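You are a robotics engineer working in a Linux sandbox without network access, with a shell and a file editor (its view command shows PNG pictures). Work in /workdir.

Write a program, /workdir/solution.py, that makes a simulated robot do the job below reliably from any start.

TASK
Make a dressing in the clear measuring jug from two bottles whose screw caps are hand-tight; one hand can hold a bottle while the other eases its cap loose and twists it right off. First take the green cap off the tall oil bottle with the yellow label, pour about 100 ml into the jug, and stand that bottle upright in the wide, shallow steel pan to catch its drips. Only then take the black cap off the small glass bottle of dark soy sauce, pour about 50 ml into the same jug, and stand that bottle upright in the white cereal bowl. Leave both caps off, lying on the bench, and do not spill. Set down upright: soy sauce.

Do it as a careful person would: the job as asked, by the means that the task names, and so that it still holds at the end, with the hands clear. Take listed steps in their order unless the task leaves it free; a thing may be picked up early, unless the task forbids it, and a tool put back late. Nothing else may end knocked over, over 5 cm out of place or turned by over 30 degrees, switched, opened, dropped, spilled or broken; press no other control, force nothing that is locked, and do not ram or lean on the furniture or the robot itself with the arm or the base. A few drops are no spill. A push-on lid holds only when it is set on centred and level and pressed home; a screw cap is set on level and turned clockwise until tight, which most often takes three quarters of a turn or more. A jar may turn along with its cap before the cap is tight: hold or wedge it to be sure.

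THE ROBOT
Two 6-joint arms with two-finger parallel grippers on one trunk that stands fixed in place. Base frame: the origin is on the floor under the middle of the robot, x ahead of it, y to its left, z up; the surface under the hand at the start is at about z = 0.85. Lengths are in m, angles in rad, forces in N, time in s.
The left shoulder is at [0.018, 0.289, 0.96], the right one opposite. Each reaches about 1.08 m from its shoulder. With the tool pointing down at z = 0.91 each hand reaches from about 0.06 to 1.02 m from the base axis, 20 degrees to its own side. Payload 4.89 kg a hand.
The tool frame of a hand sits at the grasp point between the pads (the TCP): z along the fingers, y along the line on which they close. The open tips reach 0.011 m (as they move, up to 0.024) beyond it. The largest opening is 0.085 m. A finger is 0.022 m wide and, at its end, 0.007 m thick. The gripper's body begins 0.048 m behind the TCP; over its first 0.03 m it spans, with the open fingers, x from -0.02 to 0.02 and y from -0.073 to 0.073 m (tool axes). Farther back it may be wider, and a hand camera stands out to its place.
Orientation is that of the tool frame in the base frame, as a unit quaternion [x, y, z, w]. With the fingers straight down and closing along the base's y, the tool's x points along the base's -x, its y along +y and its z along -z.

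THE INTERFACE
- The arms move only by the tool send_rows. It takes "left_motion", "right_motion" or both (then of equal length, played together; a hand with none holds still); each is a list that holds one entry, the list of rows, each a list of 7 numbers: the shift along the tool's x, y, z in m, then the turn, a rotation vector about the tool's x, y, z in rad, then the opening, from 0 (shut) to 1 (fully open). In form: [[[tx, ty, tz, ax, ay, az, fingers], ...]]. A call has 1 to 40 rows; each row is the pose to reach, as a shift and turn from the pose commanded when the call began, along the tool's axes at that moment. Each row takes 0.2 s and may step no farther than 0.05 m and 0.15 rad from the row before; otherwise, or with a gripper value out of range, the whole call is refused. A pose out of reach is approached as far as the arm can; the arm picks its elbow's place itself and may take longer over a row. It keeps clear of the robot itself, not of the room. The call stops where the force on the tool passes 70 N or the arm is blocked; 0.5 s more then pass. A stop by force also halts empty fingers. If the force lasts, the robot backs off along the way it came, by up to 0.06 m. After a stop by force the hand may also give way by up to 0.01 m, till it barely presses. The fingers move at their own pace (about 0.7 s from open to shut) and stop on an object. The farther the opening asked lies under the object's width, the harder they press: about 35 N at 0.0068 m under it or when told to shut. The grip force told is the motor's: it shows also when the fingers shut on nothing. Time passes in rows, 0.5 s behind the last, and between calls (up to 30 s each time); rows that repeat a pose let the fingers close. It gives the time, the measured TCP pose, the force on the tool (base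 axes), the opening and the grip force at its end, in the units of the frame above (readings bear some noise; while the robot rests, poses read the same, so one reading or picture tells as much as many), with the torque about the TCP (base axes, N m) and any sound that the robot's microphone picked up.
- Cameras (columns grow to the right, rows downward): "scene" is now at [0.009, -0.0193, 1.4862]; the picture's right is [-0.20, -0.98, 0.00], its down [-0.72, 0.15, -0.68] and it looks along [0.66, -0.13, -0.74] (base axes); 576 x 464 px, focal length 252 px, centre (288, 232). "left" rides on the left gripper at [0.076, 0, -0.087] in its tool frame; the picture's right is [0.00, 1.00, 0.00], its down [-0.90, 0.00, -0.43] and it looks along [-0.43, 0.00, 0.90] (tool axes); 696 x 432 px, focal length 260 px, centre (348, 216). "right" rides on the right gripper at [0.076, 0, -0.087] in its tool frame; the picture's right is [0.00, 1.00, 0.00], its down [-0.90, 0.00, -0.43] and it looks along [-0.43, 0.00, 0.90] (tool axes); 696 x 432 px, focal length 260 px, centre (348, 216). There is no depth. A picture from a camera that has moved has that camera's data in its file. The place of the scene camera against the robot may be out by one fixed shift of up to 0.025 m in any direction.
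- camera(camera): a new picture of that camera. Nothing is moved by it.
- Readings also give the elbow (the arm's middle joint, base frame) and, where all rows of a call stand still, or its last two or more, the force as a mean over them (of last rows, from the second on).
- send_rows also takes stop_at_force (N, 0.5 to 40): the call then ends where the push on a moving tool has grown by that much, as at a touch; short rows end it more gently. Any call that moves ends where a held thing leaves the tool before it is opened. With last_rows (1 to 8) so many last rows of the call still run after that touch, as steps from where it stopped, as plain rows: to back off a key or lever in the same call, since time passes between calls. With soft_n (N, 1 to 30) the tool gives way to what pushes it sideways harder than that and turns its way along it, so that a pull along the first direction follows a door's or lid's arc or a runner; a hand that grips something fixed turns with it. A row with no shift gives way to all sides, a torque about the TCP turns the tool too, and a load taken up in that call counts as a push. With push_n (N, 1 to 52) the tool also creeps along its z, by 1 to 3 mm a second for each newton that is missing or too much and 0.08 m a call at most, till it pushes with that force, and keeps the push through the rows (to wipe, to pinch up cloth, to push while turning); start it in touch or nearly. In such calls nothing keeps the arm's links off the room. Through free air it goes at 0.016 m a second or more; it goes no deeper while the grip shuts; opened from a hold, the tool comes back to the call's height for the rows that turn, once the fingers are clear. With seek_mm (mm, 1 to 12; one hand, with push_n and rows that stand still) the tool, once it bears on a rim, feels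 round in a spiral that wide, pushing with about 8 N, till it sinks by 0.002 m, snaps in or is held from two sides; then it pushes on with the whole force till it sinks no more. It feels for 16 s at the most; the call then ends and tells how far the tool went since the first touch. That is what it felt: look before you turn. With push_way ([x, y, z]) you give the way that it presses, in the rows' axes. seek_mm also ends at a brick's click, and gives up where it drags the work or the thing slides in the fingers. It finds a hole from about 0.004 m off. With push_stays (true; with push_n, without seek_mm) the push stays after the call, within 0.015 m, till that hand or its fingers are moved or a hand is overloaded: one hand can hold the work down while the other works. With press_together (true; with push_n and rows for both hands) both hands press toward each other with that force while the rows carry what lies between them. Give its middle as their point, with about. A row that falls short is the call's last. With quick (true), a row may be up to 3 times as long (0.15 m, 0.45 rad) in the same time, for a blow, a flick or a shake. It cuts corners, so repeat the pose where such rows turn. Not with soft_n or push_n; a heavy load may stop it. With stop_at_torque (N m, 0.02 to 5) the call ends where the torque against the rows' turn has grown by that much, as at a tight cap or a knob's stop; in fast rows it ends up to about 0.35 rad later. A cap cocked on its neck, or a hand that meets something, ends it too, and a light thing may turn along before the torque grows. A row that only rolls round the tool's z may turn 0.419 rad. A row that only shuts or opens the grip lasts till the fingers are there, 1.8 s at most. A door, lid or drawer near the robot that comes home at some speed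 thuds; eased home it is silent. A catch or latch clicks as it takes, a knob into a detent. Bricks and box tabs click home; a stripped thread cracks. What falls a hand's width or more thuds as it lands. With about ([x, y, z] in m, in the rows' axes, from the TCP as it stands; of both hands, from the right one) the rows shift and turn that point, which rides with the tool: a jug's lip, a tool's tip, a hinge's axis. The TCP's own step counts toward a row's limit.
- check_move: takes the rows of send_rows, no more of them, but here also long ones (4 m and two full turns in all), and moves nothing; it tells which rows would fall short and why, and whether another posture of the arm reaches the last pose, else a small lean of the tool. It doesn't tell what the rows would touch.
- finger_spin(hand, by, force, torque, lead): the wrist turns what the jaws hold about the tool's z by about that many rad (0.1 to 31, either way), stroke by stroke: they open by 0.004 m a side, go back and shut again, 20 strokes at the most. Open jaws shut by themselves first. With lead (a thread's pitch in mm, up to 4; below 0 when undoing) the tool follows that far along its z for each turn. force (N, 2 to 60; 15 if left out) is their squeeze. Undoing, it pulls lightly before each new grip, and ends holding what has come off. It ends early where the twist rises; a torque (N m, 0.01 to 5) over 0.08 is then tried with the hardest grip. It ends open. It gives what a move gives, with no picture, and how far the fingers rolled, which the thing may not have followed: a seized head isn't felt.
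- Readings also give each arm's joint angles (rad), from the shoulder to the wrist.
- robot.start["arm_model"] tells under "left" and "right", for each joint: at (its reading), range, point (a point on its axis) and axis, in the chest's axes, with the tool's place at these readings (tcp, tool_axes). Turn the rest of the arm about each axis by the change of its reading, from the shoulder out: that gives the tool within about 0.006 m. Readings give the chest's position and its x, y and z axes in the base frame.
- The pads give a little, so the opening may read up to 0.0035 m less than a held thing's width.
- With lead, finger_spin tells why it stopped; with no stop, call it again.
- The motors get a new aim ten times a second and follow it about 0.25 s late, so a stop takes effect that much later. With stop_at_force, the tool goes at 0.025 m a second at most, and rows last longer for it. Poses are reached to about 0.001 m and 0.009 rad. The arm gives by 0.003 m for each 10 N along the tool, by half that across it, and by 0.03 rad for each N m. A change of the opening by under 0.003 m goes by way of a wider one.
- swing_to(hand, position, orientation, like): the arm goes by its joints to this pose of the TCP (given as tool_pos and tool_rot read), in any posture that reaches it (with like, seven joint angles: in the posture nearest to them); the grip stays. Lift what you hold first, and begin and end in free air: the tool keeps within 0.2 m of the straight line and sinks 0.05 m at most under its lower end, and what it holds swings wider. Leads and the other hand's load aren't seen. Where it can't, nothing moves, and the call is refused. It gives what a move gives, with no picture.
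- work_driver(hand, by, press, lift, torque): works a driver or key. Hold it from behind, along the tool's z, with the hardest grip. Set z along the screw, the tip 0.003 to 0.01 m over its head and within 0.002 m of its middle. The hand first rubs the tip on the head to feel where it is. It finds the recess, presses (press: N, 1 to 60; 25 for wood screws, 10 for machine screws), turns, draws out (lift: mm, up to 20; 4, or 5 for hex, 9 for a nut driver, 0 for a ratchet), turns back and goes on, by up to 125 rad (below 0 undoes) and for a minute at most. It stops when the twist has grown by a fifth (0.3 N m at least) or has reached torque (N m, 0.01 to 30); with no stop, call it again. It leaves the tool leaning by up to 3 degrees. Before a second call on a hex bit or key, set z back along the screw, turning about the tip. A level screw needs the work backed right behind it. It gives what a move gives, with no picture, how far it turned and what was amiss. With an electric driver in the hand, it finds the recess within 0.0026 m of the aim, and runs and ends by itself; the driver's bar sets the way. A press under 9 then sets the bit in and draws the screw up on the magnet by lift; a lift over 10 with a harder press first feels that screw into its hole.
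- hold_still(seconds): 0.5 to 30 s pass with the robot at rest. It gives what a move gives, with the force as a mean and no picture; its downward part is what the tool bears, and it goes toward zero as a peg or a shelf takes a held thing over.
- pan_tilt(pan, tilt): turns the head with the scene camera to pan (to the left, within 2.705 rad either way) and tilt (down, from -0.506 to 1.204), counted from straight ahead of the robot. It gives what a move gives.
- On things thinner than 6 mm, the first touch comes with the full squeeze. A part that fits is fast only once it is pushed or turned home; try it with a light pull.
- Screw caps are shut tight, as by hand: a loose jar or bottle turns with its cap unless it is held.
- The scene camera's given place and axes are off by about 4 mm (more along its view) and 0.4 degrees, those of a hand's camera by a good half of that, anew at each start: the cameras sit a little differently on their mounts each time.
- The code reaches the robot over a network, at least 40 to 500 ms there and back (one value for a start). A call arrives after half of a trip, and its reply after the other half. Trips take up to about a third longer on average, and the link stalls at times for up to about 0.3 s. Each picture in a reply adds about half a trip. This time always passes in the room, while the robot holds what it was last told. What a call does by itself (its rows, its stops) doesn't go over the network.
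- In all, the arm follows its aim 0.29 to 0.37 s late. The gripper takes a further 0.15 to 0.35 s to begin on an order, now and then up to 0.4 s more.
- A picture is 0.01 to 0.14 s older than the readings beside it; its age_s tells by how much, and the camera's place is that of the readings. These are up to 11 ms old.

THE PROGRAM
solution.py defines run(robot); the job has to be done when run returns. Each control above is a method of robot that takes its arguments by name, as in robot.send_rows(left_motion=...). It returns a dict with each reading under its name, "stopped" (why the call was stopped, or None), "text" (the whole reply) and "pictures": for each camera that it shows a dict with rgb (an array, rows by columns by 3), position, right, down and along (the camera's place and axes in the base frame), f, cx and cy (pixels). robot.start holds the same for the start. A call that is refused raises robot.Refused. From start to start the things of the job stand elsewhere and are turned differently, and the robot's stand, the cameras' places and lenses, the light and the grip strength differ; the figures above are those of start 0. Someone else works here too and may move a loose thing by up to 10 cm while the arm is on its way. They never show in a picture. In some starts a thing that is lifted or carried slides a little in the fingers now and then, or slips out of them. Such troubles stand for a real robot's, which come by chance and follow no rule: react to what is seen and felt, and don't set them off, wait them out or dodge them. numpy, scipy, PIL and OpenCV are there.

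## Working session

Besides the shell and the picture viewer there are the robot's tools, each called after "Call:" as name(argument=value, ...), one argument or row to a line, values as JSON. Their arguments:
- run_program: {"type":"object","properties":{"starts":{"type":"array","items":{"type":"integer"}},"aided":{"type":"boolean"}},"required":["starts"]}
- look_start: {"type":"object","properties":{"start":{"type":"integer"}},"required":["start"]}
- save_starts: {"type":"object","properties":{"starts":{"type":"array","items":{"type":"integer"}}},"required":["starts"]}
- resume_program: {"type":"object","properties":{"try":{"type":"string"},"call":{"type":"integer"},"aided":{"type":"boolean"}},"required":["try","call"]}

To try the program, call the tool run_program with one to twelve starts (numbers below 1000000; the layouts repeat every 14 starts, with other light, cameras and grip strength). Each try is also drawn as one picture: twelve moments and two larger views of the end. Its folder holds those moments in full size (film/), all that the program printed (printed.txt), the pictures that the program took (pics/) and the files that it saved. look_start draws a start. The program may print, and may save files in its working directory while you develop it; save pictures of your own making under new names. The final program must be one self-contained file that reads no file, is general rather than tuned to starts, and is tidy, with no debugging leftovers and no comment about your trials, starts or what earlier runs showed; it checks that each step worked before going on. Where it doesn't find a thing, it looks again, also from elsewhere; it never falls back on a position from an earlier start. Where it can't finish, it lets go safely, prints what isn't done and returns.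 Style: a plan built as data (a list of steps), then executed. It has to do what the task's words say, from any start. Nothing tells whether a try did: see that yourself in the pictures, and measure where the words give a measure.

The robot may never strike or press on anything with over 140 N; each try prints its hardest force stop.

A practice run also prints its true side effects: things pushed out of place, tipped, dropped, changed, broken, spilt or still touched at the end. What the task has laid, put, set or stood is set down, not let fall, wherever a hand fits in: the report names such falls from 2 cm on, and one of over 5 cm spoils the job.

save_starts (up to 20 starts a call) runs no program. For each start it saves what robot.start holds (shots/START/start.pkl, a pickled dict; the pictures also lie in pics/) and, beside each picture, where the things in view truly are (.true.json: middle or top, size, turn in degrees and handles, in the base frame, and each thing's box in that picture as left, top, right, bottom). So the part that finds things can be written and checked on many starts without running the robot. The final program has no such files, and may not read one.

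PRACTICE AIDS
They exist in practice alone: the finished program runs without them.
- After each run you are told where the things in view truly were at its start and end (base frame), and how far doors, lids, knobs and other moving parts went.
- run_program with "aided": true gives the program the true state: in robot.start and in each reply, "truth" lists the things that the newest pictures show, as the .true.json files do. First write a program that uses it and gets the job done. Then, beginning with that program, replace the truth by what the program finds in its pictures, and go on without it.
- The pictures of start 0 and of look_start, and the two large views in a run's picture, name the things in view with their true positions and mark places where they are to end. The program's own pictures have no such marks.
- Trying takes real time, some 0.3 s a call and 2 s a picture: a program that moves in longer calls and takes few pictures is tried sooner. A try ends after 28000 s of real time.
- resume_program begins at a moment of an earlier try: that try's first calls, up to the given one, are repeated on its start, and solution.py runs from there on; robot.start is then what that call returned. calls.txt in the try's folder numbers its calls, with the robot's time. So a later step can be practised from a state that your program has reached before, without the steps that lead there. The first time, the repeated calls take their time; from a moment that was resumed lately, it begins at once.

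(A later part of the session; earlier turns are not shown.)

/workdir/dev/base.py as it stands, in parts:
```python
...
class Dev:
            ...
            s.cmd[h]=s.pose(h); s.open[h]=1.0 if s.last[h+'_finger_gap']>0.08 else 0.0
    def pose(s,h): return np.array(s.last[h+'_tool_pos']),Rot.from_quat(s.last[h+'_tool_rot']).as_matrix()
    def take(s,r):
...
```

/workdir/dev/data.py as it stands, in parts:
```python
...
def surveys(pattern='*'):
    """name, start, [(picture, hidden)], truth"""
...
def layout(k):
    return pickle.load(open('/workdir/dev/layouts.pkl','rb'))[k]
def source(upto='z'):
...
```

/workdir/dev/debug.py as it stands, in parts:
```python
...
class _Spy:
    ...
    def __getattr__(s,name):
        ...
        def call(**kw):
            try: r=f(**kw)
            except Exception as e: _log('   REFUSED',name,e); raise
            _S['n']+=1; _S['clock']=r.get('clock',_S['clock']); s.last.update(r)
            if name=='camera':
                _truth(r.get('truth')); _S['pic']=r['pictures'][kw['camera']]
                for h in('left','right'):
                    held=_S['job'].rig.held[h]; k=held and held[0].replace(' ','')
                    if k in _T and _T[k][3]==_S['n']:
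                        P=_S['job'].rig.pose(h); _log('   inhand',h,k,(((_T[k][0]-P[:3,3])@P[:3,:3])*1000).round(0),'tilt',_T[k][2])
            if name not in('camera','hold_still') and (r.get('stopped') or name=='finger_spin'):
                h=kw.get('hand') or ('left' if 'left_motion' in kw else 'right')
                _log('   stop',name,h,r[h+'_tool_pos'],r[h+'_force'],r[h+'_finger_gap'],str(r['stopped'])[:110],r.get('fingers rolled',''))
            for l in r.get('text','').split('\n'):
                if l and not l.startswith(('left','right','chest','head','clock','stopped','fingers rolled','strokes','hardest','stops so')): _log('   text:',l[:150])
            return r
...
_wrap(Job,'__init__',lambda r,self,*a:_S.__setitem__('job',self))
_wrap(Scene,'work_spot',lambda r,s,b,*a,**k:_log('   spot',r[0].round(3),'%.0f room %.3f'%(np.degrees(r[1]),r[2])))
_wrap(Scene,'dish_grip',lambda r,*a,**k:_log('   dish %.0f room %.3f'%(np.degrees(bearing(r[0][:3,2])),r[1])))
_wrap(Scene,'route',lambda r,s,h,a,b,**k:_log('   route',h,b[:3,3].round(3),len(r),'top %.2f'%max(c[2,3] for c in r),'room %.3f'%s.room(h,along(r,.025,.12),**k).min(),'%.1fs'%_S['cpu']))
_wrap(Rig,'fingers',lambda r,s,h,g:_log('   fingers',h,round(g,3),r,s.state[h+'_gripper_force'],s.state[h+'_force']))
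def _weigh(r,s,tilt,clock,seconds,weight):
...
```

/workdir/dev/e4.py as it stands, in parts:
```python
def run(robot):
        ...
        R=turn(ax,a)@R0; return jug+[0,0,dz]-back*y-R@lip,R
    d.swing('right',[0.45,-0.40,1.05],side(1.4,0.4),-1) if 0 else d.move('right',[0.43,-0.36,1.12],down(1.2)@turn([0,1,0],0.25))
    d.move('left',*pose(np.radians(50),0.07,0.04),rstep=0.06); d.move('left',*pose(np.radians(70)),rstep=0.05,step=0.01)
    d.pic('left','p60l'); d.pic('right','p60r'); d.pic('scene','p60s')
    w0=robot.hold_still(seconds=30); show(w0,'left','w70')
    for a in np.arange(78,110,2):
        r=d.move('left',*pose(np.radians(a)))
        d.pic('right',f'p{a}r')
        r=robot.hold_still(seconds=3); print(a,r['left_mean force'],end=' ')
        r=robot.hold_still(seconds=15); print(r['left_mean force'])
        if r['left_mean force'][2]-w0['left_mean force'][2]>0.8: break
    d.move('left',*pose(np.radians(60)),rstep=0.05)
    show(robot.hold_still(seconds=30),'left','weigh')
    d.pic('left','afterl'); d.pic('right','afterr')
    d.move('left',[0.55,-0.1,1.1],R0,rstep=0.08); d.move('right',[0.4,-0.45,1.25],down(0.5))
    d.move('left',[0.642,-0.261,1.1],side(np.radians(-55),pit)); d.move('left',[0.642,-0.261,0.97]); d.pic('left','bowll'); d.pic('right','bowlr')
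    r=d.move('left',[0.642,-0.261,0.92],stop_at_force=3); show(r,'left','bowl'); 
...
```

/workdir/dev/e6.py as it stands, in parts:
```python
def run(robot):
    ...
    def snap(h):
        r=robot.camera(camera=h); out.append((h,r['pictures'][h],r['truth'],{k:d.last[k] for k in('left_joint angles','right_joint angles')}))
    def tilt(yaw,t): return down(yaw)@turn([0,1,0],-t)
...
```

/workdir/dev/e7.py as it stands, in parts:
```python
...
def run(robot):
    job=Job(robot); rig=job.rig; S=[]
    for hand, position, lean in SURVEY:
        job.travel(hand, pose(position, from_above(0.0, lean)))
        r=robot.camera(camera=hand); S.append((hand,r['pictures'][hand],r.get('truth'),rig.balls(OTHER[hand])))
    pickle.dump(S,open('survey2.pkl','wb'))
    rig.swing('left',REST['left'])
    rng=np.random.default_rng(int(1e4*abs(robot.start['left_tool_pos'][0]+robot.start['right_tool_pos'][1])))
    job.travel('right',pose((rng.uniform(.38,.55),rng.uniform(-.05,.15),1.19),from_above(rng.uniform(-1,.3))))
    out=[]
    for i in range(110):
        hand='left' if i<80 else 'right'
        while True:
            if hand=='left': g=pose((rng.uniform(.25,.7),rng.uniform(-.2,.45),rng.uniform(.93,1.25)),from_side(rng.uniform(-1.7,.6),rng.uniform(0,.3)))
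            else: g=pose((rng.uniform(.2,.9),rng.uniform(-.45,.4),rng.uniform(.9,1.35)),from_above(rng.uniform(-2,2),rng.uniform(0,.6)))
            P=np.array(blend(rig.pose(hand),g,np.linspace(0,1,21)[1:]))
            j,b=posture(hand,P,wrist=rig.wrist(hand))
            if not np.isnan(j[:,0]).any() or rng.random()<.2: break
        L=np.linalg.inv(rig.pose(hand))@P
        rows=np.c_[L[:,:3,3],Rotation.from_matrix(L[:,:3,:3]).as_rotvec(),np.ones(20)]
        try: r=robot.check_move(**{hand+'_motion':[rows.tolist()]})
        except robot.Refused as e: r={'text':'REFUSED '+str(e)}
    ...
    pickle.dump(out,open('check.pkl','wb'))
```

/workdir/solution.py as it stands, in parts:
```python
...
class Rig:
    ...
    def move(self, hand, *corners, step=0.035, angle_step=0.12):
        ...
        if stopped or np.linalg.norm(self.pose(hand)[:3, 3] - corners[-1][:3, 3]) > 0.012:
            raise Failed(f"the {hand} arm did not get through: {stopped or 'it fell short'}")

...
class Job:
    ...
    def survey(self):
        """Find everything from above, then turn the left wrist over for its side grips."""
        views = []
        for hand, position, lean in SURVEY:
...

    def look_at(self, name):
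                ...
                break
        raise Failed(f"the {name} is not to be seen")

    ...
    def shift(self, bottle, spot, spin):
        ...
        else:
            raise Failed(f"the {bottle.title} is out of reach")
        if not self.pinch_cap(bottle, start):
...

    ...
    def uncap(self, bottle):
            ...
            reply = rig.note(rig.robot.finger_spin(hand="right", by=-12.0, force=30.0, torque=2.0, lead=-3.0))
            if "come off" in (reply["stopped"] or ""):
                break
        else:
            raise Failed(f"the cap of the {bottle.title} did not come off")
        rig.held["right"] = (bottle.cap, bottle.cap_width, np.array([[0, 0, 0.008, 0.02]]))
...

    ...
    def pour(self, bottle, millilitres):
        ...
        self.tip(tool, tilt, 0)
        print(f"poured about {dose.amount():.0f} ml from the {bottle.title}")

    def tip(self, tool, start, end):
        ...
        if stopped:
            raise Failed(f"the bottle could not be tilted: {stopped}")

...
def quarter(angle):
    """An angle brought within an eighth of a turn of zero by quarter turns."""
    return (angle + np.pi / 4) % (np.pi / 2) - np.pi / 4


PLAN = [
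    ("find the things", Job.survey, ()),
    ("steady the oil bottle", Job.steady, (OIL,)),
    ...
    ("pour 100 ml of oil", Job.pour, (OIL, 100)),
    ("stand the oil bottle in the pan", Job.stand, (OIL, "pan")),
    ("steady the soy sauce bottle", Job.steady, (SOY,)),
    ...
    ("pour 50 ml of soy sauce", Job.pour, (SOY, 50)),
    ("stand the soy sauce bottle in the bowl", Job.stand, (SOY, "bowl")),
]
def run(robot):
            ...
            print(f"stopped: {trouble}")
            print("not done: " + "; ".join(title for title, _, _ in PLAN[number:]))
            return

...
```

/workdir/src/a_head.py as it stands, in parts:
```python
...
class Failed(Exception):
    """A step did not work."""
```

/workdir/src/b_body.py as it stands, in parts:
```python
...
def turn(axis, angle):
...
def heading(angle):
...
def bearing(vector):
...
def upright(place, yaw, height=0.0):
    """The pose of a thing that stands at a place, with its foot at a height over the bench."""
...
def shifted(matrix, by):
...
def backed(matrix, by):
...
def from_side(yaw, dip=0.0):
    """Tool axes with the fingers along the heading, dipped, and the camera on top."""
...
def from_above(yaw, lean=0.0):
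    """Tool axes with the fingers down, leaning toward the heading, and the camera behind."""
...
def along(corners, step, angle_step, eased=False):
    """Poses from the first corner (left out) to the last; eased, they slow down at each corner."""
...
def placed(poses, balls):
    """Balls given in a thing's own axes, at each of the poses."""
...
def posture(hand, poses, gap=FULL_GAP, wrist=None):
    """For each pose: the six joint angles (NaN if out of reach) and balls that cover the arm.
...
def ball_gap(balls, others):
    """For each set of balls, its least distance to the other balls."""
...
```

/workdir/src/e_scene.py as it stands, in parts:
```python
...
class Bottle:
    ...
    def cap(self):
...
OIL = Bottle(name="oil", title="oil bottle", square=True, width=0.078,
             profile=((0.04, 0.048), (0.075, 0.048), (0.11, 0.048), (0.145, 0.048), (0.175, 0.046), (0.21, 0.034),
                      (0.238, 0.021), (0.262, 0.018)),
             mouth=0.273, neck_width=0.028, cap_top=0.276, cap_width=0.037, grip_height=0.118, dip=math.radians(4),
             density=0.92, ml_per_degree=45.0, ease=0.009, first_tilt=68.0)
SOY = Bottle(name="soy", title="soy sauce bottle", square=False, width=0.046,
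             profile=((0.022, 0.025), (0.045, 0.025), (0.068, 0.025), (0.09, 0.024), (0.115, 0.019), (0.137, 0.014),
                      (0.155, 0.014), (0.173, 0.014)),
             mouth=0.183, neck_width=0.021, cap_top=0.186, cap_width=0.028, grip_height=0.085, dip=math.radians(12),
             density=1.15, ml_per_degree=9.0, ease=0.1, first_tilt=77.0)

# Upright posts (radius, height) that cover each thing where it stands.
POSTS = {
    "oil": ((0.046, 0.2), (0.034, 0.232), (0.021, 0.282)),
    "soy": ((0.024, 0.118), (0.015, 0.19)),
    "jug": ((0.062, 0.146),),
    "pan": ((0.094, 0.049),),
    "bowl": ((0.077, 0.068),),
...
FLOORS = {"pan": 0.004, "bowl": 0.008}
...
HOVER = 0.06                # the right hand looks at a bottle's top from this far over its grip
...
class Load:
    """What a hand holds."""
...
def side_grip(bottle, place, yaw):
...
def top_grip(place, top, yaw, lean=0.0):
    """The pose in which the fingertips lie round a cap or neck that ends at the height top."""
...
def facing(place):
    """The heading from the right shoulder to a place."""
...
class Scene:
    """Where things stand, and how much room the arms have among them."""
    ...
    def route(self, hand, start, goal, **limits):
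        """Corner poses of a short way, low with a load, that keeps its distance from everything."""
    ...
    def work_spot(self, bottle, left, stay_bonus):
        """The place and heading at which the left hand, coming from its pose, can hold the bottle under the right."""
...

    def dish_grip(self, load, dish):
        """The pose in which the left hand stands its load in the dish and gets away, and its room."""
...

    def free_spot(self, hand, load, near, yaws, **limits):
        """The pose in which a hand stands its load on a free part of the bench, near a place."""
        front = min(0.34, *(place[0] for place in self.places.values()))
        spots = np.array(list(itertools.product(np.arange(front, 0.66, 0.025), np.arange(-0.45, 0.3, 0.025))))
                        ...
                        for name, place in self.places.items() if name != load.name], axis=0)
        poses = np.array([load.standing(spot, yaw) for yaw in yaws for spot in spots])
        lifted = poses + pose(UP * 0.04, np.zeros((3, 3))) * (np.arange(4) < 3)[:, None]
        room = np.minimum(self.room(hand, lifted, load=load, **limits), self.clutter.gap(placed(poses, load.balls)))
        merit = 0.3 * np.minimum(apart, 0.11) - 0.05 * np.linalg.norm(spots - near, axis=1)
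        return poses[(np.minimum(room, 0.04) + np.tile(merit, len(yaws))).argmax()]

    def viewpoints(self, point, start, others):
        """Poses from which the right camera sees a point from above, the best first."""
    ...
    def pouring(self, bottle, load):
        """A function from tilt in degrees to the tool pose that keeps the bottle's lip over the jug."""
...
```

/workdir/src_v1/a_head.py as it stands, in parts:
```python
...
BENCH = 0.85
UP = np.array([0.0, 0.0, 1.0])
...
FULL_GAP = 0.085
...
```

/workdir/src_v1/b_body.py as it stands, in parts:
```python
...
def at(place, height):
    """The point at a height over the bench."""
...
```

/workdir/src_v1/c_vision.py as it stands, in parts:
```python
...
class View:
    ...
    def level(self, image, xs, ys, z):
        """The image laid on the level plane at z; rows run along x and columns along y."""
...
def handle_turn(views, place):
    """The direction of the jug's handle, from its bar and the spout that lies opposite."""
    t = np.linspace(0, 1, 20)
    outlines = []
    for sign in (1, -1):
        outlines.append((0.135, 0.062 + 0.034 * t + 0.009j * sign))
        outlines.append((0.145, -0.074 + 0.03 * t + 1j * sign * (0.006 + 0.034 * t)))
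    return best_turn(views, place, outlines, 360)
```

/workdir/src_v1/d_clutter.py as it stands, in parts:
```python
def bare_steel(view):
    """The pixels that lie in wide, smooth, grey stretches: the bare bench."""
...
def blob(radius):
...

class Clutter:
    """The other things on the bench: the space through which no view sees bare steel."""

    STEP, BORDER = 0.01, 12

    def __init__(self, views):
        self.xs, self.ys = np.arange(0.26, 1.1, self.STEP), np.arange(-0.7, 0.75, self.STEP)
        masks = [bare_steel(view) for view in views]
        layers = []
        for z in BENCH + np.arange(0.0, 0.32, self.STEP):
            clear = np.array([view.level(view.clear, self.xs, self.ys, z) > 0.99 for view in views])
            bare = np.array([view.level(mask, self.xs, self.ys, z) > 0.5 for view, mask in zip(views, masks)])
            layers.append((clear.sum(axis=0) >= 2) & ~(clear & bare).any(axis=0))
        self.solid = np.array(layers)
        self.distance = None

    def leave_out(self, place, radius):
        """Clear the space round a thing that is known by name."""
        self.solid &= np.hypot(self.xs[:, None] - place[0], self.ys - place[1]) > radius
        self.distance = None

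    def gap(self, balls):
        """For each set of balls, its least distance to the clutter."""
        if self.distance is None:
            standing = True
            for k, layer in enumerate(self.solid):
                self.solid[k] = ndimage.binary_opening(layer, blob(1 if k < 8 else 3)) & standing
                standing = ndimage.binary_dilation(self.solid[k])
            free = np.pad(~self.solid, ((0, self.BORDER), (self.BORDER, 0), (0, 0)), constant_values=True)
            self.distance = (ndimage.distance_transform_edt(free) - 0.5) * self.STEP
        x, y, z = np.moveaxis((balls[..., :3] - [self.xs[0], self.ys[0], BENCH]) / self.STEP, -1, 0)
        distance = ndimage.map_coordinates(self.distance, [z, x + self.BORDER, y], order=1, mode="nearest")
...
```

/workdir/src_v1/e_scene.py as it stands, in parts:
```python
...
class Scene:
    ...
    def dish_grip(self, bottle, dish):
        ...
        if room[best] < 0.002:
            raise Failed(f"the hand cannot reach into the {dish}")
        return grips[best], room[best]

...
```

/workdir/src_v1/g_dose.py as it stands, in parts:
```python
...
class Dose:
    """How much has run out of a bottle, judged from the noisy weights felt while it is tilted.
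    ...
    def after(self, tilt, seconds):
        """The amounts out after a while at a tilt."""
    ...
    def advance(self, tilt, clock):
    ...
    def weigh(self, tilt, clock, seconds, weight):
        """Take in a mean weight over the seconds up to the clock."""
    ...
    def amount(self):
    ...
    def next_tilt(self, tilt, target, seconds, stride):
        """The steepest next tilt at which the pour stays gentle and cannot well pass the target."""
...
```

```bash
cd /workdir; python3 - <<'E'
p='/workdir/src/e_scene.py'; s=open(p).read()
s=s.replace('''        poses = np.array([load.standing(spot, yaw) for yaw in yaws for spot in spots])
        lifted = poses + pose(UP * 0.04, np.zeros((3, 3))) * (np.arange(4) < 3)[:, None]
        room = np.minimum(self.room(hand, lifted, load=load, **limits), self.clutter.gap(placed(poses, load.balls)))
        merit = 0.3 * np.minimum(apart, 0.11) - 0.05 * np.linalg.norm(spots - near, axis=1)
        return poses[(np.minimum(room, 0.04) + np.tile(merit, len(yaws))).argmax()]
''','''        poses = np.array([load.standing(spot, yaw, 0.04) for yaw in yaws for spot in spots])
        room = self.room(hand, poses, **limits)
        merit = 0.3 * np.minimum(apart, 0.11) - 0.05 * np.linalg.norm(spots - near, axis=1)
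        return shifted(poses[(np.minimum(room, 0.04) + np.tile(merit, len(yaws))).argmax()], -0.04 * UP)
''').replace("def free_spot(self, hand, load, near, yaws, **limits):","def free_spot(self, hand, near, yaws, **limits):").replace('''        front = min(0.34,''','''        load = limits["load"]
        front = min(0.34,''')
open(p,'w').write(s)
p='/workdir/src/d_clutter.py'; s=open(p).read()
i=s.index('class Clutter')
s=s[:i]+'''class Clutter:
    """The other things on the bench: the space through which no view sees bare steel.

    The space round the things that are known by name, given as (place, radius), is left out.
    """

    STEP, BORDER = 0.01, 12

    def __init__(self, views, known):
        self.xs, self.ys = np.arange(0.26, 1.1, self.STEP), np.arange(-0.7, 0.75, self.STEP)
        masks = [bare_steel(view) for view in views]
        unknown = np.all([np.hypot(self.xs[:, None] - x, self.ys - y) > radius for (x, y), radius in known], axis=0)
        layers, standing = [], True
        for height in np.arange(0.0, 0.32, self.STEP):
            flat = lambda view, image: view.level(image, self.xs, self.ys, BENCH + height)
            clear = np.array([flat(view, view.clear) > 0.99 for view in views])
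            bare = np.array([flat(view, mask) > 0.5 for view, mask in zip(views, masks)])
            solid = (clear.sum(axis=0) >= 2) & ~(clear & bare).any(axis=0) & unknown
            layers.append(ndimage.binary_opening(solid, blob(1 if height < 0.075 else 3)) & standing)
            standing = ndimage.binary_dilation(layers[-1])
        free = np.pad(~np.array(layers), ((0, self.BORDER), (self.BORDER, 0), (0, 0)), constant_values=True)
        self.distance = (ndimage.distance_transform_edt(free) - 0.5) * self.STEP

    def gap(self, balls):
        """For each set of balls, its least distance to the clutter."""
        x, y, z = np.moveaxis((balls[..., :3] - [self.xs[0], self.ys[0], BENCH]) / self.STEP, -1, 0)
        distance = ndimage.map_coordinates(self.distance, [z, x + self.BORDER, y], order=1, mode="nearest")
        return (distance - balls[..., 3]).min(axis=1)


'''
open(p,'w').write(s)
p='/workdir/src/c_vision.py'; s=open(p).read()
s=s.replace('''    outlines = []
    for sign in (1, -1):
        outlines.append((0.135, 0.062 + 0.034 * t + 0.009j * sign))
        outlines.append((0.145, -0.074 + 0.03 * t + 1j * sign * (0.006 + 0.034 * t)))
''','''    outlines = [(0.13, 0.094 + 0.016j * (t - 0.5))]
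    for sign in (1, -1):
        outlines.append((0.135, 0.064 + 0.028 * t + 0.009j * sign))
        outlines.append((0.145, -0.072 + 0.022 * t + 1j * sign * (0.006 + 0.026 * t)))
''')
open(p,'w').write(s)
E
cat > src/f_rig.py <<'E'
# ---------------------------------------------------------------- the robot's controls

OTHER = {"left": "right", "right": "left"}


class Rig:
    """The robot in terms of base-frame poses; it knows what each hand holds."""

    def __init__(self, robot):
        self.robot = robot
        self.state = dict(robot.start)
        self.opening = {"left": 1.0, "right": 1.0}
        self.held = {"left": None, "right": None}

    def call(self, control, **arguments):
        """Use a control, keep its readings and make sure that no load is lost."""
        try:
            reply = getattr(self.robot, control)(**arguments)
        except self.robot.Refused as refusal:
            raise Failed(f"{control} was refused: {refusal}") from None
        self.state.update(reply)
        for hand, load in self.held.items():
            if load and self.gap(hand) < 0.008:
                self.held[hand] = None
                raise Failed(f"the {load.name} has slipped out of the {hand} hand")
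        return reply

    def pose(self, hand):
        return pose(self.state[hand + "_tool_pos"], Rotation.from_quat(self.state[hand + "_tool_rot"]).as_matrix())

    def gap(self, hand):
        return self.state[hand + "_finger_gap"]

    def wrist(self, hand):
        return 1 if self.state[hand + "_joint angles"][5] > 0 else -1

    def holds(self, hand, name):
        return bool(self.held[hand]) and self.held[hand].name == name

    def balls(self, hand, poses=()):
        """Balls that cover the arm and what it holds, now and at the further poses."""
        poses = np.array([self.pose(hand), *poses])
        balls = posture(hand, poses, self.gap(hand), self.wrist(hand))[1]
        if self.held[hand]:
            balls = np.hstack([balls, placed(poses, self.held[hand].balls)])
        return balls.reshape(-1, 4)

    def follow(self, hand, poses, **options):
        """Send the poses as rows; tell why the motion was stopped, if it was."""
        while len(poses):
            local = np.linalg.inv(self.pose(hand)) @ np.array(poses[:40])
            spins = Rotation.from_matrix(local[:, :3, :3]).as_rotvec()
            count = int(np.argmax(np.append(np.linalg.norm(spins, axis=1) > 2.8, True)))
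            rows = np.c_[local[:, :3, 3], spins, np.full(len(local), self.opening[hand])][:count]
            stopped = self.call("send_rows", **{hand + "_motion": [rows.tolist()]}, **options)["stopped"]
            if stopped:
                return stopped
            poses = poses[count:]
        return None

    def move(self, hand, *corners, step=0.035, angle_step=0.12, **options):
        """Go through free air; the arm must get there."""
        stopped = self.follow(hand, along([self.pose(hand), *corners], step, angle_step, eased=True), **options)
        if stopped or np.linalg.norm(self.pose(hand)[:3, 3] - corners[-1][:3, 3]) > 0.012:
            raise Failed(f"the {hand} arm did not get through: {stopped or 'it fell short'}")

    def feel(self, hand, goal, force, step=0.003):
        """Creep toward a pose; tell whether something was touched on the way."""
        return self.follow(hand, along([self.pose(hand), goal], step, 0.03), stop_at_force=force) is not None

    def fingers(self, hand, gap):
        """Set the fingers to a gap, or shut them with 0; tell the gap that they come to."""
        if gap:
            self.held[hand] = None
        self.opening[hand] = min(1.0, gap / FULL_GAP)
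        for _ in range(2):
            self.call("send_rows", **{hand + "_motion": [[[0.0] * 6 + [self.opening[hand]]]]})
            if gap == 0 and self.state[hand + "_gripper_force"] > 15 or self.gap(hand) > gap - 0.003 > 0:
                break
        return self.gap(hand)

    def take(self, hand, name, shape, where):
        """Note that the hand now holds a thing that is at the given pose."""
        self.held[hand] = Load(name, self.gap(hand), shape, np.linalg.inv(self.pose(hand)) @ where)

    def weight(self, hand, seconds):
        """The mean weight on a hand at rest."""
        return -self.call("hold_still", seconds=seconds)[hand + "_mean force"][2]

    def picture(self, hand):
        return self.call("camera", camera=hand)["pictures"][hand]

    def view(self, hand):
        hidden = self.balls(OTHER[hand])
        if self.held[hand]:
            hidden = np.vstack([hidden, placed(self.pose(hand), self.held[hand].balls)[0]])
        return View(self.picture(hand), hidden)

    def swing(self, hand, goal):
        joints = np.insert(posture(hand, goal)[0][0], 2, 0.0)
        self.call("swing_to", hand=hand, position=goal[:3, 3].tolist(), like=joints.tolist(),
                  orientation=Rotation.from_matrix(goal[:3, :3]).as_quat().tolist())


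E
cat > src/h_job.py <<'E'
# ---------------------------------------------------------------- the steps

SURVEY = (("right", (0.36, -0.27, 1.32), 0.0), ("left", (0.33, 0.2, 1.32), 0.0), ("left", (0.5, 0.53, 1.33), 0.1),
          ("right", (0.46, -0.04, 1.32), 0.0), ("right", (0.62, -0.3, 1.3), 0.1), ("left", (0.7, 0.22, 1.3), 0.2))
SEARCH = ((0.4, -0.3, 1.3), (0.36, 0.05, 1.3), (0.62, 0.08, 1.3), (0.62, -0.25, 1.3))
REST = {"left": pose((0.58, 0.44, 1.3), from_side(0.0, 0.3)), "right": pose((0.42, -0.4, 1.28), from_above(0.3))}
SURE = {"oil": 0.36, "soy": 0.36, "open oil": 0.36, "open soy": 0.36, "jug": 0.3, "pan": 0.38, "bowl": 0.48,
        "oil cap": 0.4, "soy cap": 0.4}
CAP_SHAPE = np.array([[0, 0, 0.012, 0.02]])


def quarter(angle):
    """An angle brought within an eighth of a turn of zero by quarter turns."""
    return (angle + np.pi / 4) % (np.pi / 2) - np.pi / 4


class Job:
    """The steps of the job. Each first makes sure of what it needs, so that it can be tried again."""

    def __init__(self, robot):
        self.rig = Rig(robot)
        self.scene = Scene()
        self.opened = set()
        self.feet = {}              # how high over the bench a thing stands
        self.doses = {}
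        self.tipped = None          # (the function from tilt to tool pose, the tilt) while pouring

    # -- getting about

    def limits(self, hand):
        load = self.rig.held[hand]
        return dict(gap=max(self.rig.gap(hand), self.rig.opening[hand] * FULL_GAP), load=load,
                    others=self.rig.balls(OTHER[hand]), wrist=self.rig.wrist(hand),
                    not_over=["jug", "bowl", "pan"] if load and load.name.endswith("cap") else [])

    def travel(self, hand, goal, **options):
        start = self.rig.pose(hand)
        if not np.allclose(start, goal, atol=0.004):
            pace = dict(step=0.02, angle_step=0.08) if self.rig.held[hand] else {}
            self.rig.move(hand, *self.scene.route(hand, start, goal, **self.limits(hand)), **pace, **options)

    def lift(self, hand, height):
        """Raise the load till its foot is at least at a height over the bench."""
        tool = self.rig.pose(hand)
        missing = BENCH + height - (tool @ self.rig.held[hand].seat)[2, 3]
        if missing > 0.002:
            self.rig.move(hand, shifted(tool, UP * missing), step=0.012)

    def set_down(self, hand, goal, force=2.5):
        """Lower the load till it stands, which it should at the goal, and note its place."""
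        load = self.rig.held[hand]
        if self.rig.pose(hand)[2, 3] > goal[2, 3] + 0.035:
            self.rig.move(hand, shifted(goal, UP * 0.03), step=0.012)
        touched = self.rig.feel(hand, shifted(goal, -UP * 0.02), force, step=0.002)
        self.note_place(hand)
        if not touched:
            raise Failed(f"nothing was felt under the {load.name}")

    def note_place(self, hand):
        load = self.rig.held[hand]
        where = self.rig.pose(hand) @ load.seat
        self.scene.places[load.name], self.scene.turns[load.name] = where[:2, 3], bearing(where[:3, 0])

    def let_go(self, hand):
        """Open the fingers and draw them back."""
        self.rig.fingers(hand, FULL_GAP if hand == "left" else 0.07)
        self.rig.move(hand, backed(self.rig.pose(hand), 0.085 if hand == "left" else 0.05), step=0.015)

    def make_way(self, hand, poses):
        """Take the other hand to its rest if it is near where this one is to go."""
        if ball_gap(self.rig.balls(hand, poses)[None], self.rig.balls(OTHER[hand]))[0] < 0.045:
            self.travel(OTHER[hand], REST[OTHER[hand]])

    def rest(self):
        for hand in ("left", "right"):
            self.travel(hand, REST[hand])

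    # -- looking

    def find(self, views, name, near, within=0.13):
        """Where the views show a thing, or None."""
        looks = "open " + name if name in self.opened else name
        foot = self.feet.get(name, 0.0)
        taken = [(place, POSTS[other][0][0] + 0.01) for other, place in self.scene.places.items()
                 if other != name and not self.rig.holds("left", other)
                 and not (foot and other in FLOORS) and not (name in FLOORS and self.feet.get(other))]
        place, score = locate(views, looks, near, within, BENCH + foot, taken)
        return place if score > SURE[looks] else None

    def survey(self):
        """Find everything from above, then turn the left wrist over for its side grips."""
        views, scene = [], self.scene
        for hand, position, lean in SURVEY:
            self.travel(hand, pose(position, from_above(0.0, lean)))
            views.append(self.rig.view(hand))
        for name in ("oil", "bowl", "soy", "pan", "jug"):
            place = self.find(views, name, None)
            scene.places[name] = self.search(name, views) if place is None else place
        scene.turns.update(oil=flats_turn(views, scene.places["oil"]), jug=handle_turn(views, scene.places["jug"]))
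        scene.clutter = Clutter(views, [(place, POSTS[name][0][0] + (0.055 if name == "jug" else 0.03))
                                        for name, place in scene.places.items()])
        self.rig.swing("left", REST["left"])

    def search(self, name, views):
        """Look for a thing all over the bench, from further places."""
        for position in SEARCH:
            with suppress(Failed):
                self.travel("right", pose(position, from_above(0.0)))
                views.append(self.rig.view("right"))
                place = self.find(views[-2:], name, None)
                if place is not None:
                    return place
        raise Failed(f"the {name} is not to be seen")

    def look_at(self, name, sweep=()):
        """See anew where a thing stands, clear of the poses that the left hand is to take.

        Tell how far it is from where it was thought to be.
        """
        scene, before = self.scene, self.scene.places[name]
        point = at(before, 0.6 * POSTS[name][-1][1])
        views, tried, place = [], [], None
        for goal in scene.viewpoints(point, self.rig.pose("right"), self.rig.balls("left", sweep)):
            if place is None and len(tried) < 4 and all(np.linalg.norm(goal[:3, 3] - p) > 0.12 for p in tried):
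                tried.append(goal[:3, 3])
                with suppress(Failed):
                    self.travel("right", goal)
                    views.append(self.rig.view("right"))
                    place = self.find(views[-2:], name, before)
        scene.places[name] = self.search(name, views) if place is None else place
        moved = np.linalg.norm(scene.places[name] - before)
        if name == "oil":
            scene.turns[name] = flats_turn(views[-2:], scene.places[name])
        if name == "jug" and (moved > 0.015 or not len(sweep)):
            scene.turns[name] = handle_turn(views[-2:], scene.places[name])
        return moved

    def top(self, bottle):
        """The height and the width of a bottle's top, with or without its cap."""
        height, width = ((bottle.mouth, bottle.neck_width) if bottle.name in self.opened
                         else (bottle.cap_top, bottle.cap_width))
        return height + self.feet.get(bottle.name, 0.0), width

    def sight_top(self, bottle):
        """Centre on a bottle's top from two opposite sides, so that the camera's own error cancels."""
        place, views, found = self.scene.places[bottle.name], [], []
        for yaw in (facing(place) + np.pi / 2, facing(place) - np.pi / 2):
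            self.travel("right", top_grip(place, self.top(bottle)[0] + HOVER, yaw))
            views.append(self.rig.view("right"))
            found.append(self.find(views[-1:], bottle.name, place, within=0.025))
            if found[-1] is None or np.linalg.norm(found[-1] - found[0]) > 0.014:
                raise Failed(f"the {bottle.title} is not where it was")
        self.scene.places[bottle.name] = np.mean(found, axis=0)
        if bottle.square:
            self.scene.turns[bottle.name] = flats_turn(views, self.scene.places[bottle.name])

    # -- taking hold

    def pinch(self, name, grip, width, shape):
        """Come down round a cap or a neck and shut the right hand on it."""
        rig = self.rig
        rig.opening["right"] = (width + 0.036) / FULL_GAP
        self.travel("right", backed(grip, 0.045))
        if rig.feel("right", grip, 5.0, step=0.005) or abs(rig.fingers("right", 0) - width) > 0.005:
            self.let_go("right")
            raise Failed(f"the right hand missed the {name}")
        rig.take("right", name, shape, upright(self.scene.places[name], self.scene.turns.get(name, 0.0),
                                               self.feet.get(name, 0.0)))

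    def shift(self, bottle, spot, spin=0.0, floor=0.0):
        """Carry a bottle by its top, low over the bench, and stand it at the spot, turned."""
        place, (top, width) = self.scene.places[bottle.name], self.top(bottle)
        rise = floor - self.feet.get(bottle.name, 0.0)
        for lean, off in itertools.product((0.0, 0.25, 0.45, 0.65), (0.0, -0.4, 0.4, -0.8, 0.8)):
            start = top_grip(place, top, facing(place) + off, lean)
            end = top_grip(spot, top + rise, facing(place) + off + spin, lean)
            poses = [start, end, backed(start, 0.06), backed(end, 0.06), shifted(end, UP * 0.1)]
            if self.scene.room("right", poses, ignore=[bottle.name], others=self.rig.balls("left")).min() > 0.015:
                break
        else:
            raise Failed(f"the {bottle.title} is out of reach")
        self.pinch(bottle.name, start, width, bottle.shape)
        self.lift("right", 0.015)
        self.travel("right", shifted(end, UP * (0.1 if floor else 0.015)))
        self.set_down("right", end)
        self.feet[bottle.name] = floor
        self.let_go("right")

    def take(self, bottle):
        """Steady a bottle by its top, where both hands have room, and grip its body with the left hand."""
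        rig, scene, name = self.rig, self.scene, bottle.name
        if rig.holds("left", name):
            return
        self.travel("left", REST["left"])
        for stay_bonus in (0.012, 0.03, 0.1):
            self.look_at(name)
            spot, yaw = scene.work_spot(bottle, REST["left"], stay_bonus)
            if spot is scene.places[name]:
                break
            self.shift(bottle, spot, quarter(yaw - scene.turns[name]) if bottle.square else 0.0)
        else:
            raise Failed(f"the {bottle.title} is not where it can be held")
        self.sight_top(bottle)
        yaw += quarter(scene.turns[name] - yaw) if bottle.square else 0.0
        place, scene.turns[name] = scene.places[name], yaw
        top, width = self.top(bottle)
        self.pinch(name, top_grip(place, top, yaw), width, bottle.shape)
        grip = side_grip(bottle, place, yaw)
        self.travel("left", backed(grip, 0.085))
        rig.move("left", backed(grip, 0.055))
        if rig.feel("left", grip, 5.0, step=0.005) or abs(rig.fingers("left", 0) - bottle.width) > 0.006:
            self.let_go("left")
            raise Failed(f"the left hand missed the {bottle.title}")
        rig.take("left", name, bottle.shape, upright(place, yaw, self.feet.get(name, 0.0)))
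        rig.held["right"] = None
        if name in self.opened:
            self.let_go("right")

    # -- caps

    def uncap(self, bottle):
        """Ease the cap loose and twist it right off, while the left hand holds the bottle."""
        rig = self.rig
        self.take(bottle)
        for _ in range(4):
            reply = rig.call("finger_spin", hand="right", by=-12.0, force=30.0, torque=2.0, lead=-3.0)
            if "come off" in (reply["stopped"] or ""):
                break
        else:
            self.let_go("left")
            raise Failed(f"the cap of the {bottle.title} did not come off")
        self.opened.add(bottle.name)
        axis = rig.pose("right")
        rig.take("right", bottle.cap, CAP_SHAPE, pose(axis[:3, 3] - 0.022 * UP, turn(UP, bearing(-axis[:3, 0]))))
        self.note_place("right")

    def lay_cap(self, bottle):
        """Lay the cap on a free part of the bench."""
        rig, scene = self.rig, self.scene
        rig.move("right", shifted(rig.pose("right"), UP * 0.04), step=0.012)
        near = scene.places[bottle.name]
        goal = scene.free_spot("right", near, [facing(near)], **self.limits("right"))
        self.travel("right", shifted(goal, UP * 0.035))
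        self.set_down("right", goal, 3.0)
        self.let_go("right")

    # -- pouring

    def tip(self, tilt):
        tool, start = self.tipped
        self.tipped = tool, tilt
        tilts = np.linspace(start, tilt, max(1, math.ceil(abs(tilt - start) / 3)) + 1)[1:]
        stopped = self.rig.follow("left", [tool(tilt) for tilt in tilts])
        if stopped:
            raise Failed(f"the bottle could not be tilted: {stopped}")

    def aim(self, bottle):
        """Bring the bottle's lip over the jug, tilted almost far enough to pour."""
        self.look_at("jug")
        self.lift("left", 0.03)
        for _ in range(4):
            tool = self.scene.pouring(bottle, self.rig.held["left"])
            sweep = [tool(tilt) for tilt in range(0, 111, 15)]
            sweep += list(along([self.rig.pose("left"), tool(0)], 0.08, 0.4))
            if self.look_at("jug", sweep) > 0.012:
                continue
            self.travel("left", tool(0))
            if self.look_at("jug", sweep) > 0.012:
                continue
            self.tipped = tool, 0
            self.tip(bottle.first_tilt)
            if self.look_at("jug", sweep) < 0.012:
                return
            self.tip(0)
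        raise Failed("the jug does not stay put")

    def pour(self, bottle, millilitres):
        """Tilt the bottle by small steps and weigh it after each, till it is lighter by the amount."""
        rig = self.rig
        self.take(bottle)
        self.aim(bottle)
        dose = self.doses.setdefault(bottle.name, Dose(bottle, rig.state["clock"]))

        def weigh_at(tilt, seconds):
            dose.advance(self.tipped[1], rig.state["clock"] + 0.6)
            self.tip(tilt)
            weight = rig.weight("left", seconds)
            dose.weigh(tilt, rig.state["clock"], seconds, weight)

        tilt = bottle.first_tilt
        weigh_at(tilt, 30)
        for _ in range(3):
            if dose.amount() > 0.94 * millilitres:
                break
            while dose.amount() < 0.97 * millilitres and tilt < 112:
                tilt = dose.next_tilt(tilt, millilitres, 6.0, 2.5)
                weigh_at(tilt, 4)
            weigh_at(bottle.first_tilt, 30)
        self.tip(0)
        self.tipped = None
        print(f"poured about {dose.amount():.0f} ml from the {bottle.title}")

    # -- putting away

    def stand(self, bottle, dish):
        """Stand the open bottle in its dish."""
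        rig, scene = self.rig, self.scene
        self.take(bottle)
        self.lift("left", 0.03)
        for _ in range(4):
            grip, room = scene.dish_grip(rig.held["left"], dish)
            if room < 0.002:
                raise Failed(f"the hand cannot reach into the {dish}")
            over = shifted(grip, UP * (POSTS[dish][0][1] + 0.035))
            sweep = [grip, *along([rig.pose("left"), over], 0.08, 0.4)]
            if self.look_at(dish, sweep) > 0.012:
                continue
            self.travel("left", over)
            if self.look_at(dish, sweep) < 0.012:
                break
        else:
            raise Failed(f"the {dish} does not stay put")
        off = [*(scene.places[dish] - (grip @ rig.held["left"].seat)[:2, 3]), 0]
        self.set_down("left", shifted(grip, off))
        self.feet[bottle.name] = FLOORS[dish]
        self.let_go("left")
        self.travel("left", REST["left"])


PLAN = [
    ("find the things", Job.survey, ()),
    ("take the green cap off the oil bottle", Job.uncap, (OIL,)),
    ("lay the green cap on the bench", Job.lay_cap, (OIL,)),
    ("pour 100 ml of oil into the jug", Job.pour, (OIL, 100)),
    ("stand the oil bottle in the pan", Job.stand, (OIL, "pan")),
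    ("take the black cap off the soy sauce bottle", Job.uncap, (SOY,)),
    ("lay the black cap on the bench", Job.lay_cap, (SOY,)),
    ("pour 50 ml of soy sauce into the jug", Job.pour, (SOY, 50)),
    ("stand the soy sauce bottle in the bowl", Job.stand, (SOY, "bowl")),
    ("take the hands away", Job.rest, ()),
]


def run(robot):
    job = Job(robot)
    for number, (title, step, arguments) in enumerate(PLAN):
        for attempt in range(3):
            try:
                step(job, *arguments)
                break
            except Failed as trouble:
                print(f"{title}: {trouble}")
                if "missed" not in str(trouble) and "where it" not in str(trouble) and "get through" not in str(trouble):
                    attempt = None
                    break
        else:
            attempt = None
        if attempt is None:
            print("not done: " + "; ".join(title for title, _, _ in PLAN[number:]))
            return
E
cat > dev/mock.py <<'E'
"""Kinematic mock of the robot, with truth in place of vision: tests the planning."""
import sys,time,os; sys.path.insert(0,'/workdir/dev')
from data import *
exec(source())
RealView=View; RealClutter=Clutter
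def clutters():
    f='/workdir/dev/clutters.pkl'
    if os.path.exists(f) and os.path.getmtime(f)>os.path.getmtime('/workdir/src/d_clutter.py'): return pickle.load(open(f,'rb'))
    C={}
    for name,s,pics,T in surveys('0[01][019]_*'):
        C[s%14]=RealClutter([RealView(*p) for p in pics],[(T[n],POSTS[n][0][0]+(0.055 if n=='jug' else 0.03)) for n in('oil','soy','jug','pan','bowl')])
    pickle.dump(C,open(f,'wb')); return C
CL=clutters()
B={'oil':OIL,'soy':SOY}
class Mock:
    class Refused(Exception): pass
    def __init__(s,T,rng):
        s.rng=rng; s.clock=0.; s.n=0; s.cpu=time.process_time()
        s.T={k:upright(T[k],np.radians(T.get(k+'_yaw',0))) for k in('oil','soy','jug','pan','bowl')}
        s.P={'left':pose((.45,.15,1.23),from_above(0)),'right':pose((.36,-.14,1.3),from_above(0))}
        s.w={'left':1,'right':1}; s.g={'left':.085,'right':.085}; s.held={'left':None,'right':None}; s.capped={'oil':True,'soy':True}
        s.out={'oil':0.,'soy':0.}; s.spill=0.; s.start=s.reply(); s.events=[]
    def reply(s,stopped=None,**k):
        t=time.process_time(); s.clock+=2*(t-s.cpu)+.1; s.n+=1
        r={'clock':s.clock,'stopped':stopped,'text':'',**k}
        for h in s.P:
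            r[h+'_tool_pos']=s.P[h][:3,3].copy(); r[h+'_tool_rot']=Rotation.from_matrix(s.P[h][:3,:3]).as_quat(); r[h+'_finger_gap']=s.g[h]
            r[h+'_joint angles']=[0,0,0,0,0,s.w[h],0]; r[h+'_gripper_force']=35 if s.held[h] or s.g[h]<.002 else 0; r[h+'_force']=[0,0,0]
        s.cpu=time.process_time(); return r
    def floor(s,p):
        for d in FLOORS:
            r=np.linalg.norm(s.T[d][:2,3]-p[:2])
            if r<.03: return BENCH+FLOORS[d]
        return BENCH
    def flow(s,dt):
        h=s.held['left']
        if not h: return
        b=B[h[0]]; T=s.T[h[0]]; tilt=np.degrees(np.arccos(min(1,T[2,2]))); on={'oil':77.7,'soy':88}[h[0]]
        head=max(b.ml_per_degree*(tilt-on)-s.out[h[0]],0); d=head-head/(1+.5*b.ease*np.sqrt(head)*dt)**2
        s.out[h[0]]+=d
        if np.linalg.norm((T@[0,0,b.mouth,1])[:2]-s.T['jug'][:2,3])>.045: s.spill+=d
    def wait(s,dt): s.clock+=dt; s.flow(dt)
    def send_rows(s,left_motion=None,right_motion=None,stop_at_force=None,**k):
        h='left' if left_motion else 'right'; rows=np.array((left_motion or right_motion)[0]); P0=s.P[h]; prev=np.zeros(7); stopped=None
        if len(rows)>40: raise s.Refused('rows')
        for r in rows:
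            if np.linalg.norm(r[:3]-prev[:3])>.05 or (Rotation.from_rotvec(r[3:6])*Rotation.from_rotvec(prev[3:6]).inv()).magnitude()>.15: raise s.Refused('step')
            prev=r
        for r in rows:
            P=P0@pose(r[:3],Rotation.from_rotvec(r[3:6]).as_matrix())
            dt=max(.2,np.linalg.norm(P[:3,3]-s.P[h][:3,3])/.025) if stop_at_force else .2
            if np.isnan(posture(h,P,wrist=s.w[h])[0]).any(): s.events.append('REACH %s %s'%(h,P[:3,3].round(3)))
            if s.held[h]:
                n,seat=s.held[h]; T=P@seat
                if T[2,3]<s.floor(T[:3,3])-.0025 and T[2,2]>.9:
                    if not stop_at_force: s.events.append('RAM '+n)
                    stopped='the force on the tool changed by as much as was asked'; break
                s.T[n]=T
            s.P[h]=P; s.wait(dt); s.hook(h)
        want=rows[-1][6]*.085
        if s.held[h] and want>s.g[h]:
            n=s.held[h][0]; s.held[h]=None; fall=s.T[n][2,3]-s.floor(s.T[n][:3,3])
            if not any(x and x[0]==n for x in s.held.values()):
                if fall>.01: s.events.append('FALL %s %.3f'%(n,fall))
                s.T[n]=upright(s.T[n][:2,3],bearing(s.T[n][:3,0]),s.floor(s.T[n][:3,3])-BENCH)
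        if not s.held[h]:
            s.g[h]=want
            if want==0:
                s.wait(1)
                for n,T in s.T.items():
                    if n[:3] in B and np.linalg.norm(T[:2,3]-(s.P[h]@[0,0,.013*(h=='right'),1])[:2])<.012:
                        b=B[n[:3]]; s.held[h]=(n,np.linalg.inv(s.P[h])@T)
                        s.g[h]=b.width-.002 if h=='left' else b.cap_width if s.capped.get(n,True) else b.neck_width
        s.wait(.5); return s.reply(stopped)
    def hook(s,h): pass
    def finger_spin(s,**k):
        n=s.held['right'][0]; s.capped[n]=False; s.T[n+' cap']=shifted(s.T[n],UP*(B[n].cap_top-.015)); s.P['right']=shifted(s.P['right'],UP*.003)
        s.held['right']=(n+' cap',np.linalg.inv(s.P['right'])@s.T[n+' cap']); s.wait(24); return s.reply('it has come off its thread and is still held')
    def hold_still(s,seconds):
        s.wait(seconds/2); h=s.held['left']; w=0
        if h: w={'oil':8.72,'soy':1.82}[h[0]]-s.out[h[0]]*B[h[0]].density*9.81e-3
        s.wait(seconds/2); return s.reply(**{'left_mean force':[0,0,-w+s.rng.normal()*.17/np.sqrt(seconds)],'right_mean force':[0,0,0]})
    def camera(s,camera): return s.reply(pictures={camera:None})
    def swing_to(s,hand,position,orientation,like):
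        s.P[hand]=pose(position,Rotation.from_quat(orientation).as_matrix()); s.w[hand]=-1; s.wait(6); return s.reply()
def displaced(T,C,rng,names):
    T=dict(T)
    for n in names:
        for _ in range(200):
            p=T[n]+rng.uniform(.04,.1)*heading(rng.uniform(0,7))[:2]; r=POSTS[n][0][0]+(.03 if n=='jug' else 0)
            if p[0]>.25 and all(np.linalg.norm(p-T[o])>r+POSTS[o][0][0]+.02+(.03 if o=='jug' else 0) for o in('oil','soy','jug','pan','bowl') if o!=n) and C.gap(np.array([[[*p,.88,r]]]))[0]>0.0: T[n]=p; break
    return T
def trial(k,seed=0,moves=0,verbose=False,setup=None):
    global View,Clutter,locate,flats_turn,handle_turn,print
    rng=np.random.default_rng([k,seed]); T=layout(k); names=list(rng.permutation(['oil','soy','jug','pan','bowl'])[:moves])
    T=displaced(T,CL[k],rng,names)
    if seed: T['oil_yaw']=rng.uniform(0,360); T['jug_yaw']=rng.uniform(0,360)
    M=Mock(T,rng); log=[]; globals()['M']=M
    if setup: setup(M)
    View=lambda *a:None; Clutter=lambda *a:CL[k]
    def locate(views,name,near=None,within=.13,*a,**kw):
        M.clock+=.6 if near is not None else 3; p=M.T[name.replace('open ','')][:2,3]+rng.normal(0,.001,2)
        return p,(.7 if near is None or abs(p-near).max()<within else .1)
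    flats_turn=lambda *a:bearing(M.T['oil'][:3,0])%(np.pi/2); handle_turn=lambda *a:bearing(M.T['jug'][:3,0])
    import builtins; print=lambda *a:(log.append(' '.join(map(str,a))),verbose and builtins.print('%.0f'%M.clock,*a))
    S.update(log=log,verbose=verbose,notes=[],minroom=1)
    t=time.process_time(); run(M); print=builtins.print
    ok=all(np.linalg.norm(M.T[b][:2,3]-M.T[d][:2,3])<.015 for b,d in(('oil','pan'),('soy','bowl'))) and not any(M.held.values())
    print(k,seed,*names,'OK' if ok else 'FAIL','%.0fs cpu %.0f'%(M.clock,time.process_time()-t),'ml %.0f %.0f'%(M.out['oil'],M.out['soy']),'spill %.0f'%M.spill if M.spill>.5 else '','room %.3f'%S['minroom'],*S['notes'],*M.events[:3],*[l for l in log if 'poured' not in l][:3],flush=True)
    return ok
S={}
def wrap(cls,name,after):
    f=getattr(cls,name)
    def g(*a,**k):
        t=time.process_time(); r=f(*a,**k); S['cpu']=time.process_time()-t; after(r,*a,**k); return r
    setattr(cls,name,g)
def _route(r,s,h,a,b,**k):
    room=s.room(h,along([a]+r,.02,.1),**k).min(); S['minroom']=min(S['minroom'],room)
    if S['verbose']: print('  route',h,b[:3,3].round(3),len(r),'top %.2f room %.3f %.1fs'%(max(c[2,3] for c in r),room,S['cpu']))
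wrap(Scene,'route',_route)
wrap(Scene,'dish_grip',lambda r,s,l,d:S['notes'].append('%s%.0f/%.0f'%(d[0],np.degrees(bearing(r[0][:3,2])),1000*r[1])))
wrap(Job,'shift',lambda r,s,b,*a,**k:S['notes'].append('shift-'+b.name))
if __name__=='__main__':
    a=sys.argv[1:]; ks=range(14) if a[0]=='all' else eval('['+a[0]+']')
    for seed in eval(a[1]) if len(a)>1 else [0]:
        for k in ks: trial(k,seed,int(a[2]) if len(a)>2 else 0,len(a)>3)
E
export OMP_NUM_THREADS=1; (python3 dev/mock.py 0,1,2,3,4,5,6 > /tmp/a.txt 2>&1 & sleep 25; python3 dev/mock.py 7,8,9,10,11,12,13 > /tmp/b.txt 2>&1; wait); cat /tmp/a.txt /tmp/b.txt | cut -c1-260
```

```text
0 0 OK 753s cpu 6 ml 99 50  room 0.002 shift-oil p21/30 b-72/26
1 0 OK 714s cpu 10 ml 100 47  room 0.002 shift-oil p-6/53 b-63/44
2 0 OK 763s cpu 14 ml 101 50  room 0.004 shift-oil p-12/54 shift-soy b-45/76 REACH left [0.329 0.199 0.948] REACH left [0.336 0.199 0.946] REACH left [0.341 0.199 0.945]
3 0 OK 696s cpu 10 ml 93 47  room 0.003 shift-oil p-15/49 shift-soy b-45/41
4 0 OK 684s cpu 10 ml 96 51  room 0.002 p12/50 shift-soy b-63/21
5 0 FAIL 449s cpu 29 ml 97 0  room 0.005 shift-oil p15/50 shift-soy take the black cap off the soy sauce bottle: the left hand has no clear way not done: take the black cap off the soy sauce bottle; lay the black cap on the bench; pour 50 ml of soy sauce into 
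6 0 OK 791s cpu 11 ml 99 51  room 0.004 shift-oil p3/57 shift-soy shift-soy b-54/51
7 0 OK 733s cpu 12 ml 92 50  room 0.004 shift-oil p6/52 shift-soy shift-soy b-66/13
8 0 OK 697s cpu 12 ml 100 53  room 0.005 shift-oil p45/40 b-60/45
9 0 OK 703s cpu 21 ml 98 45  room 0.002 p9/52 shift-soy b-48/49
10 0 FAIL 456s cpu 23 ml 105 0  room 0.008 shift-oil p9/51 shift-soy take the black cap off the soy sauce bottle: the left hand has no clear way not done: take the black cap off the soy sauce bottle; lay the black cap on the bench; pour 50 ml of soy sauce into
11 0 OK 650s cpu 9 ml 101 51  room 0.004 shift-oil p15/52 b-45/56
12 0 OK 714s cpu 10 ml 100 51  room 0.001 shift-oil p-3/57 shift-soy b-84/24
13 0 OK 617s cpu 8 ml 95 48  room 0.003 shift-oil p-27/47 b-78/21
```

```bash
cd /workdir; export OMP_NUM_THREADS=1; python3 dev/mock.py 5 [0] 0 v | cut -c1-150
```

```text
0   route right [ 0.36 -0.27  1.32] 1 top 1.32 room 0.169 0.0s
2   route left [0.33 0.2  1.32] 1 top 1.32 room 0.170 0.0s
4   route left [0.5  0.53 1.33] 1 top 1.33 room 0.169 0.0s
7   route right [ 0.46 -0.04  1.32] 1 top 1.32 room 0.171 0.0s
10   route right [ 0.62 -0.3   1.3 ] 1 top 1.30 room 0.173 0.0s
13   route left [0.7  0.22 1.3 ] 1 top 1.30 room 0.167 0.0s
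38   route right [0.535 0.107 1.198] 1 top 1.20 room 0.065 0.0s
42   route left [0.426 0.095 0.974] 3 top 1.21 room 0.020 0.5s
42   route right [0.479 0.109 1.175] 1 top 1.17 room 0.032 0.0s
53   route right [0.51  0.11  1.145] 1 top 1.14 room 0.083 0.0s
60   route right [0.558 0.082 1.198] 1 top 1.20 room 0.031 0.0s
65   route left [0.428 0.092 0.974] 3 top 1.16 room 0.020 1.0s
65   route right [0.512 0.107 1.19 ] 1 top 1.19 room 0.043 0.0s
76   route right [0.512 0.107 1.19 ] 1 top 1.19 room 0.043 0.0s
83   route right [0.511 0.108 1.175] 1 top 1.17 room 0.029 0.0s
90   route left [0.428 0.093 0.974] 3 top 1.15 room 0.020 0.7s
129   route right [0.64  0.    0.907] 3 top 1.17 room 0.005 0.2s
143   route right [ 0.507 -0.14   1.116] 1 top 1.12 room 0.035 0.0s
148   route right [ 0.387 -0.207  1.106] 1 top 1.11 room 0.094 0.0s
153   route left [0.558 0.007 1.01 ] 1 top 1.01 room 0.031 0.0s
338 poured about 98 ml from the oil bottle
338   route right [ 0.721 -0.014  1.179] 2 top 1.18 room 0.034 0.0s
343   route left [0.721 0.19  1.056] 2 top 1.06 room 0.031 0.1s
358   route left [0.58 0.44 1.3 ] 2 top 1.30 room 0.036 0.1s
362   route right [0.428 0.258 1.143] 1 top 1.14 room 0.071 0.0s
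368   route left [0.338 0.246 0.953] 3 top 1.17 room 0.034 0.6s
368   route right [0.382 0.287 1.085] 1 top 1.08 room 0.033 0.0s
400   route right [0.42  0.26  1.055] 1 top 1.05 room 0.072 0.0s
407   route right [0.468 0.232 1.143] 1 top 1.14 room 0.039 0.0s
411   route left [0.339 0.246 0.953] 3 top 1.17 room 0.024 2.3s
411   route right [0.421 0.26  1.1  ] 2 top 1.12 room 0.047 0.0s
433   route right [0.421 0.26  1.1  ] 1 top 1.10 room 0.047 0.0s
441   route right [0.419 0.26  1.085] 1 top 1.08 room 0.033 0.0s
447 take the black cap off the soy sauce bottle: the left hand has no clear way
447 not done: take the black cap off the soy sauce bottle; lay the black cap on the bench; pour 50 ml of soy sauce into the jug; stand the soy sauce b
5 0 FAIL 447s cpu 28 ml 97 0  room 0.005 shift-oil p15/50 shift-soy   route right [ 0.36 -0.27  1.32] 1 top 1.32 room 0.169 0.0s   route left [0.33 0.
```

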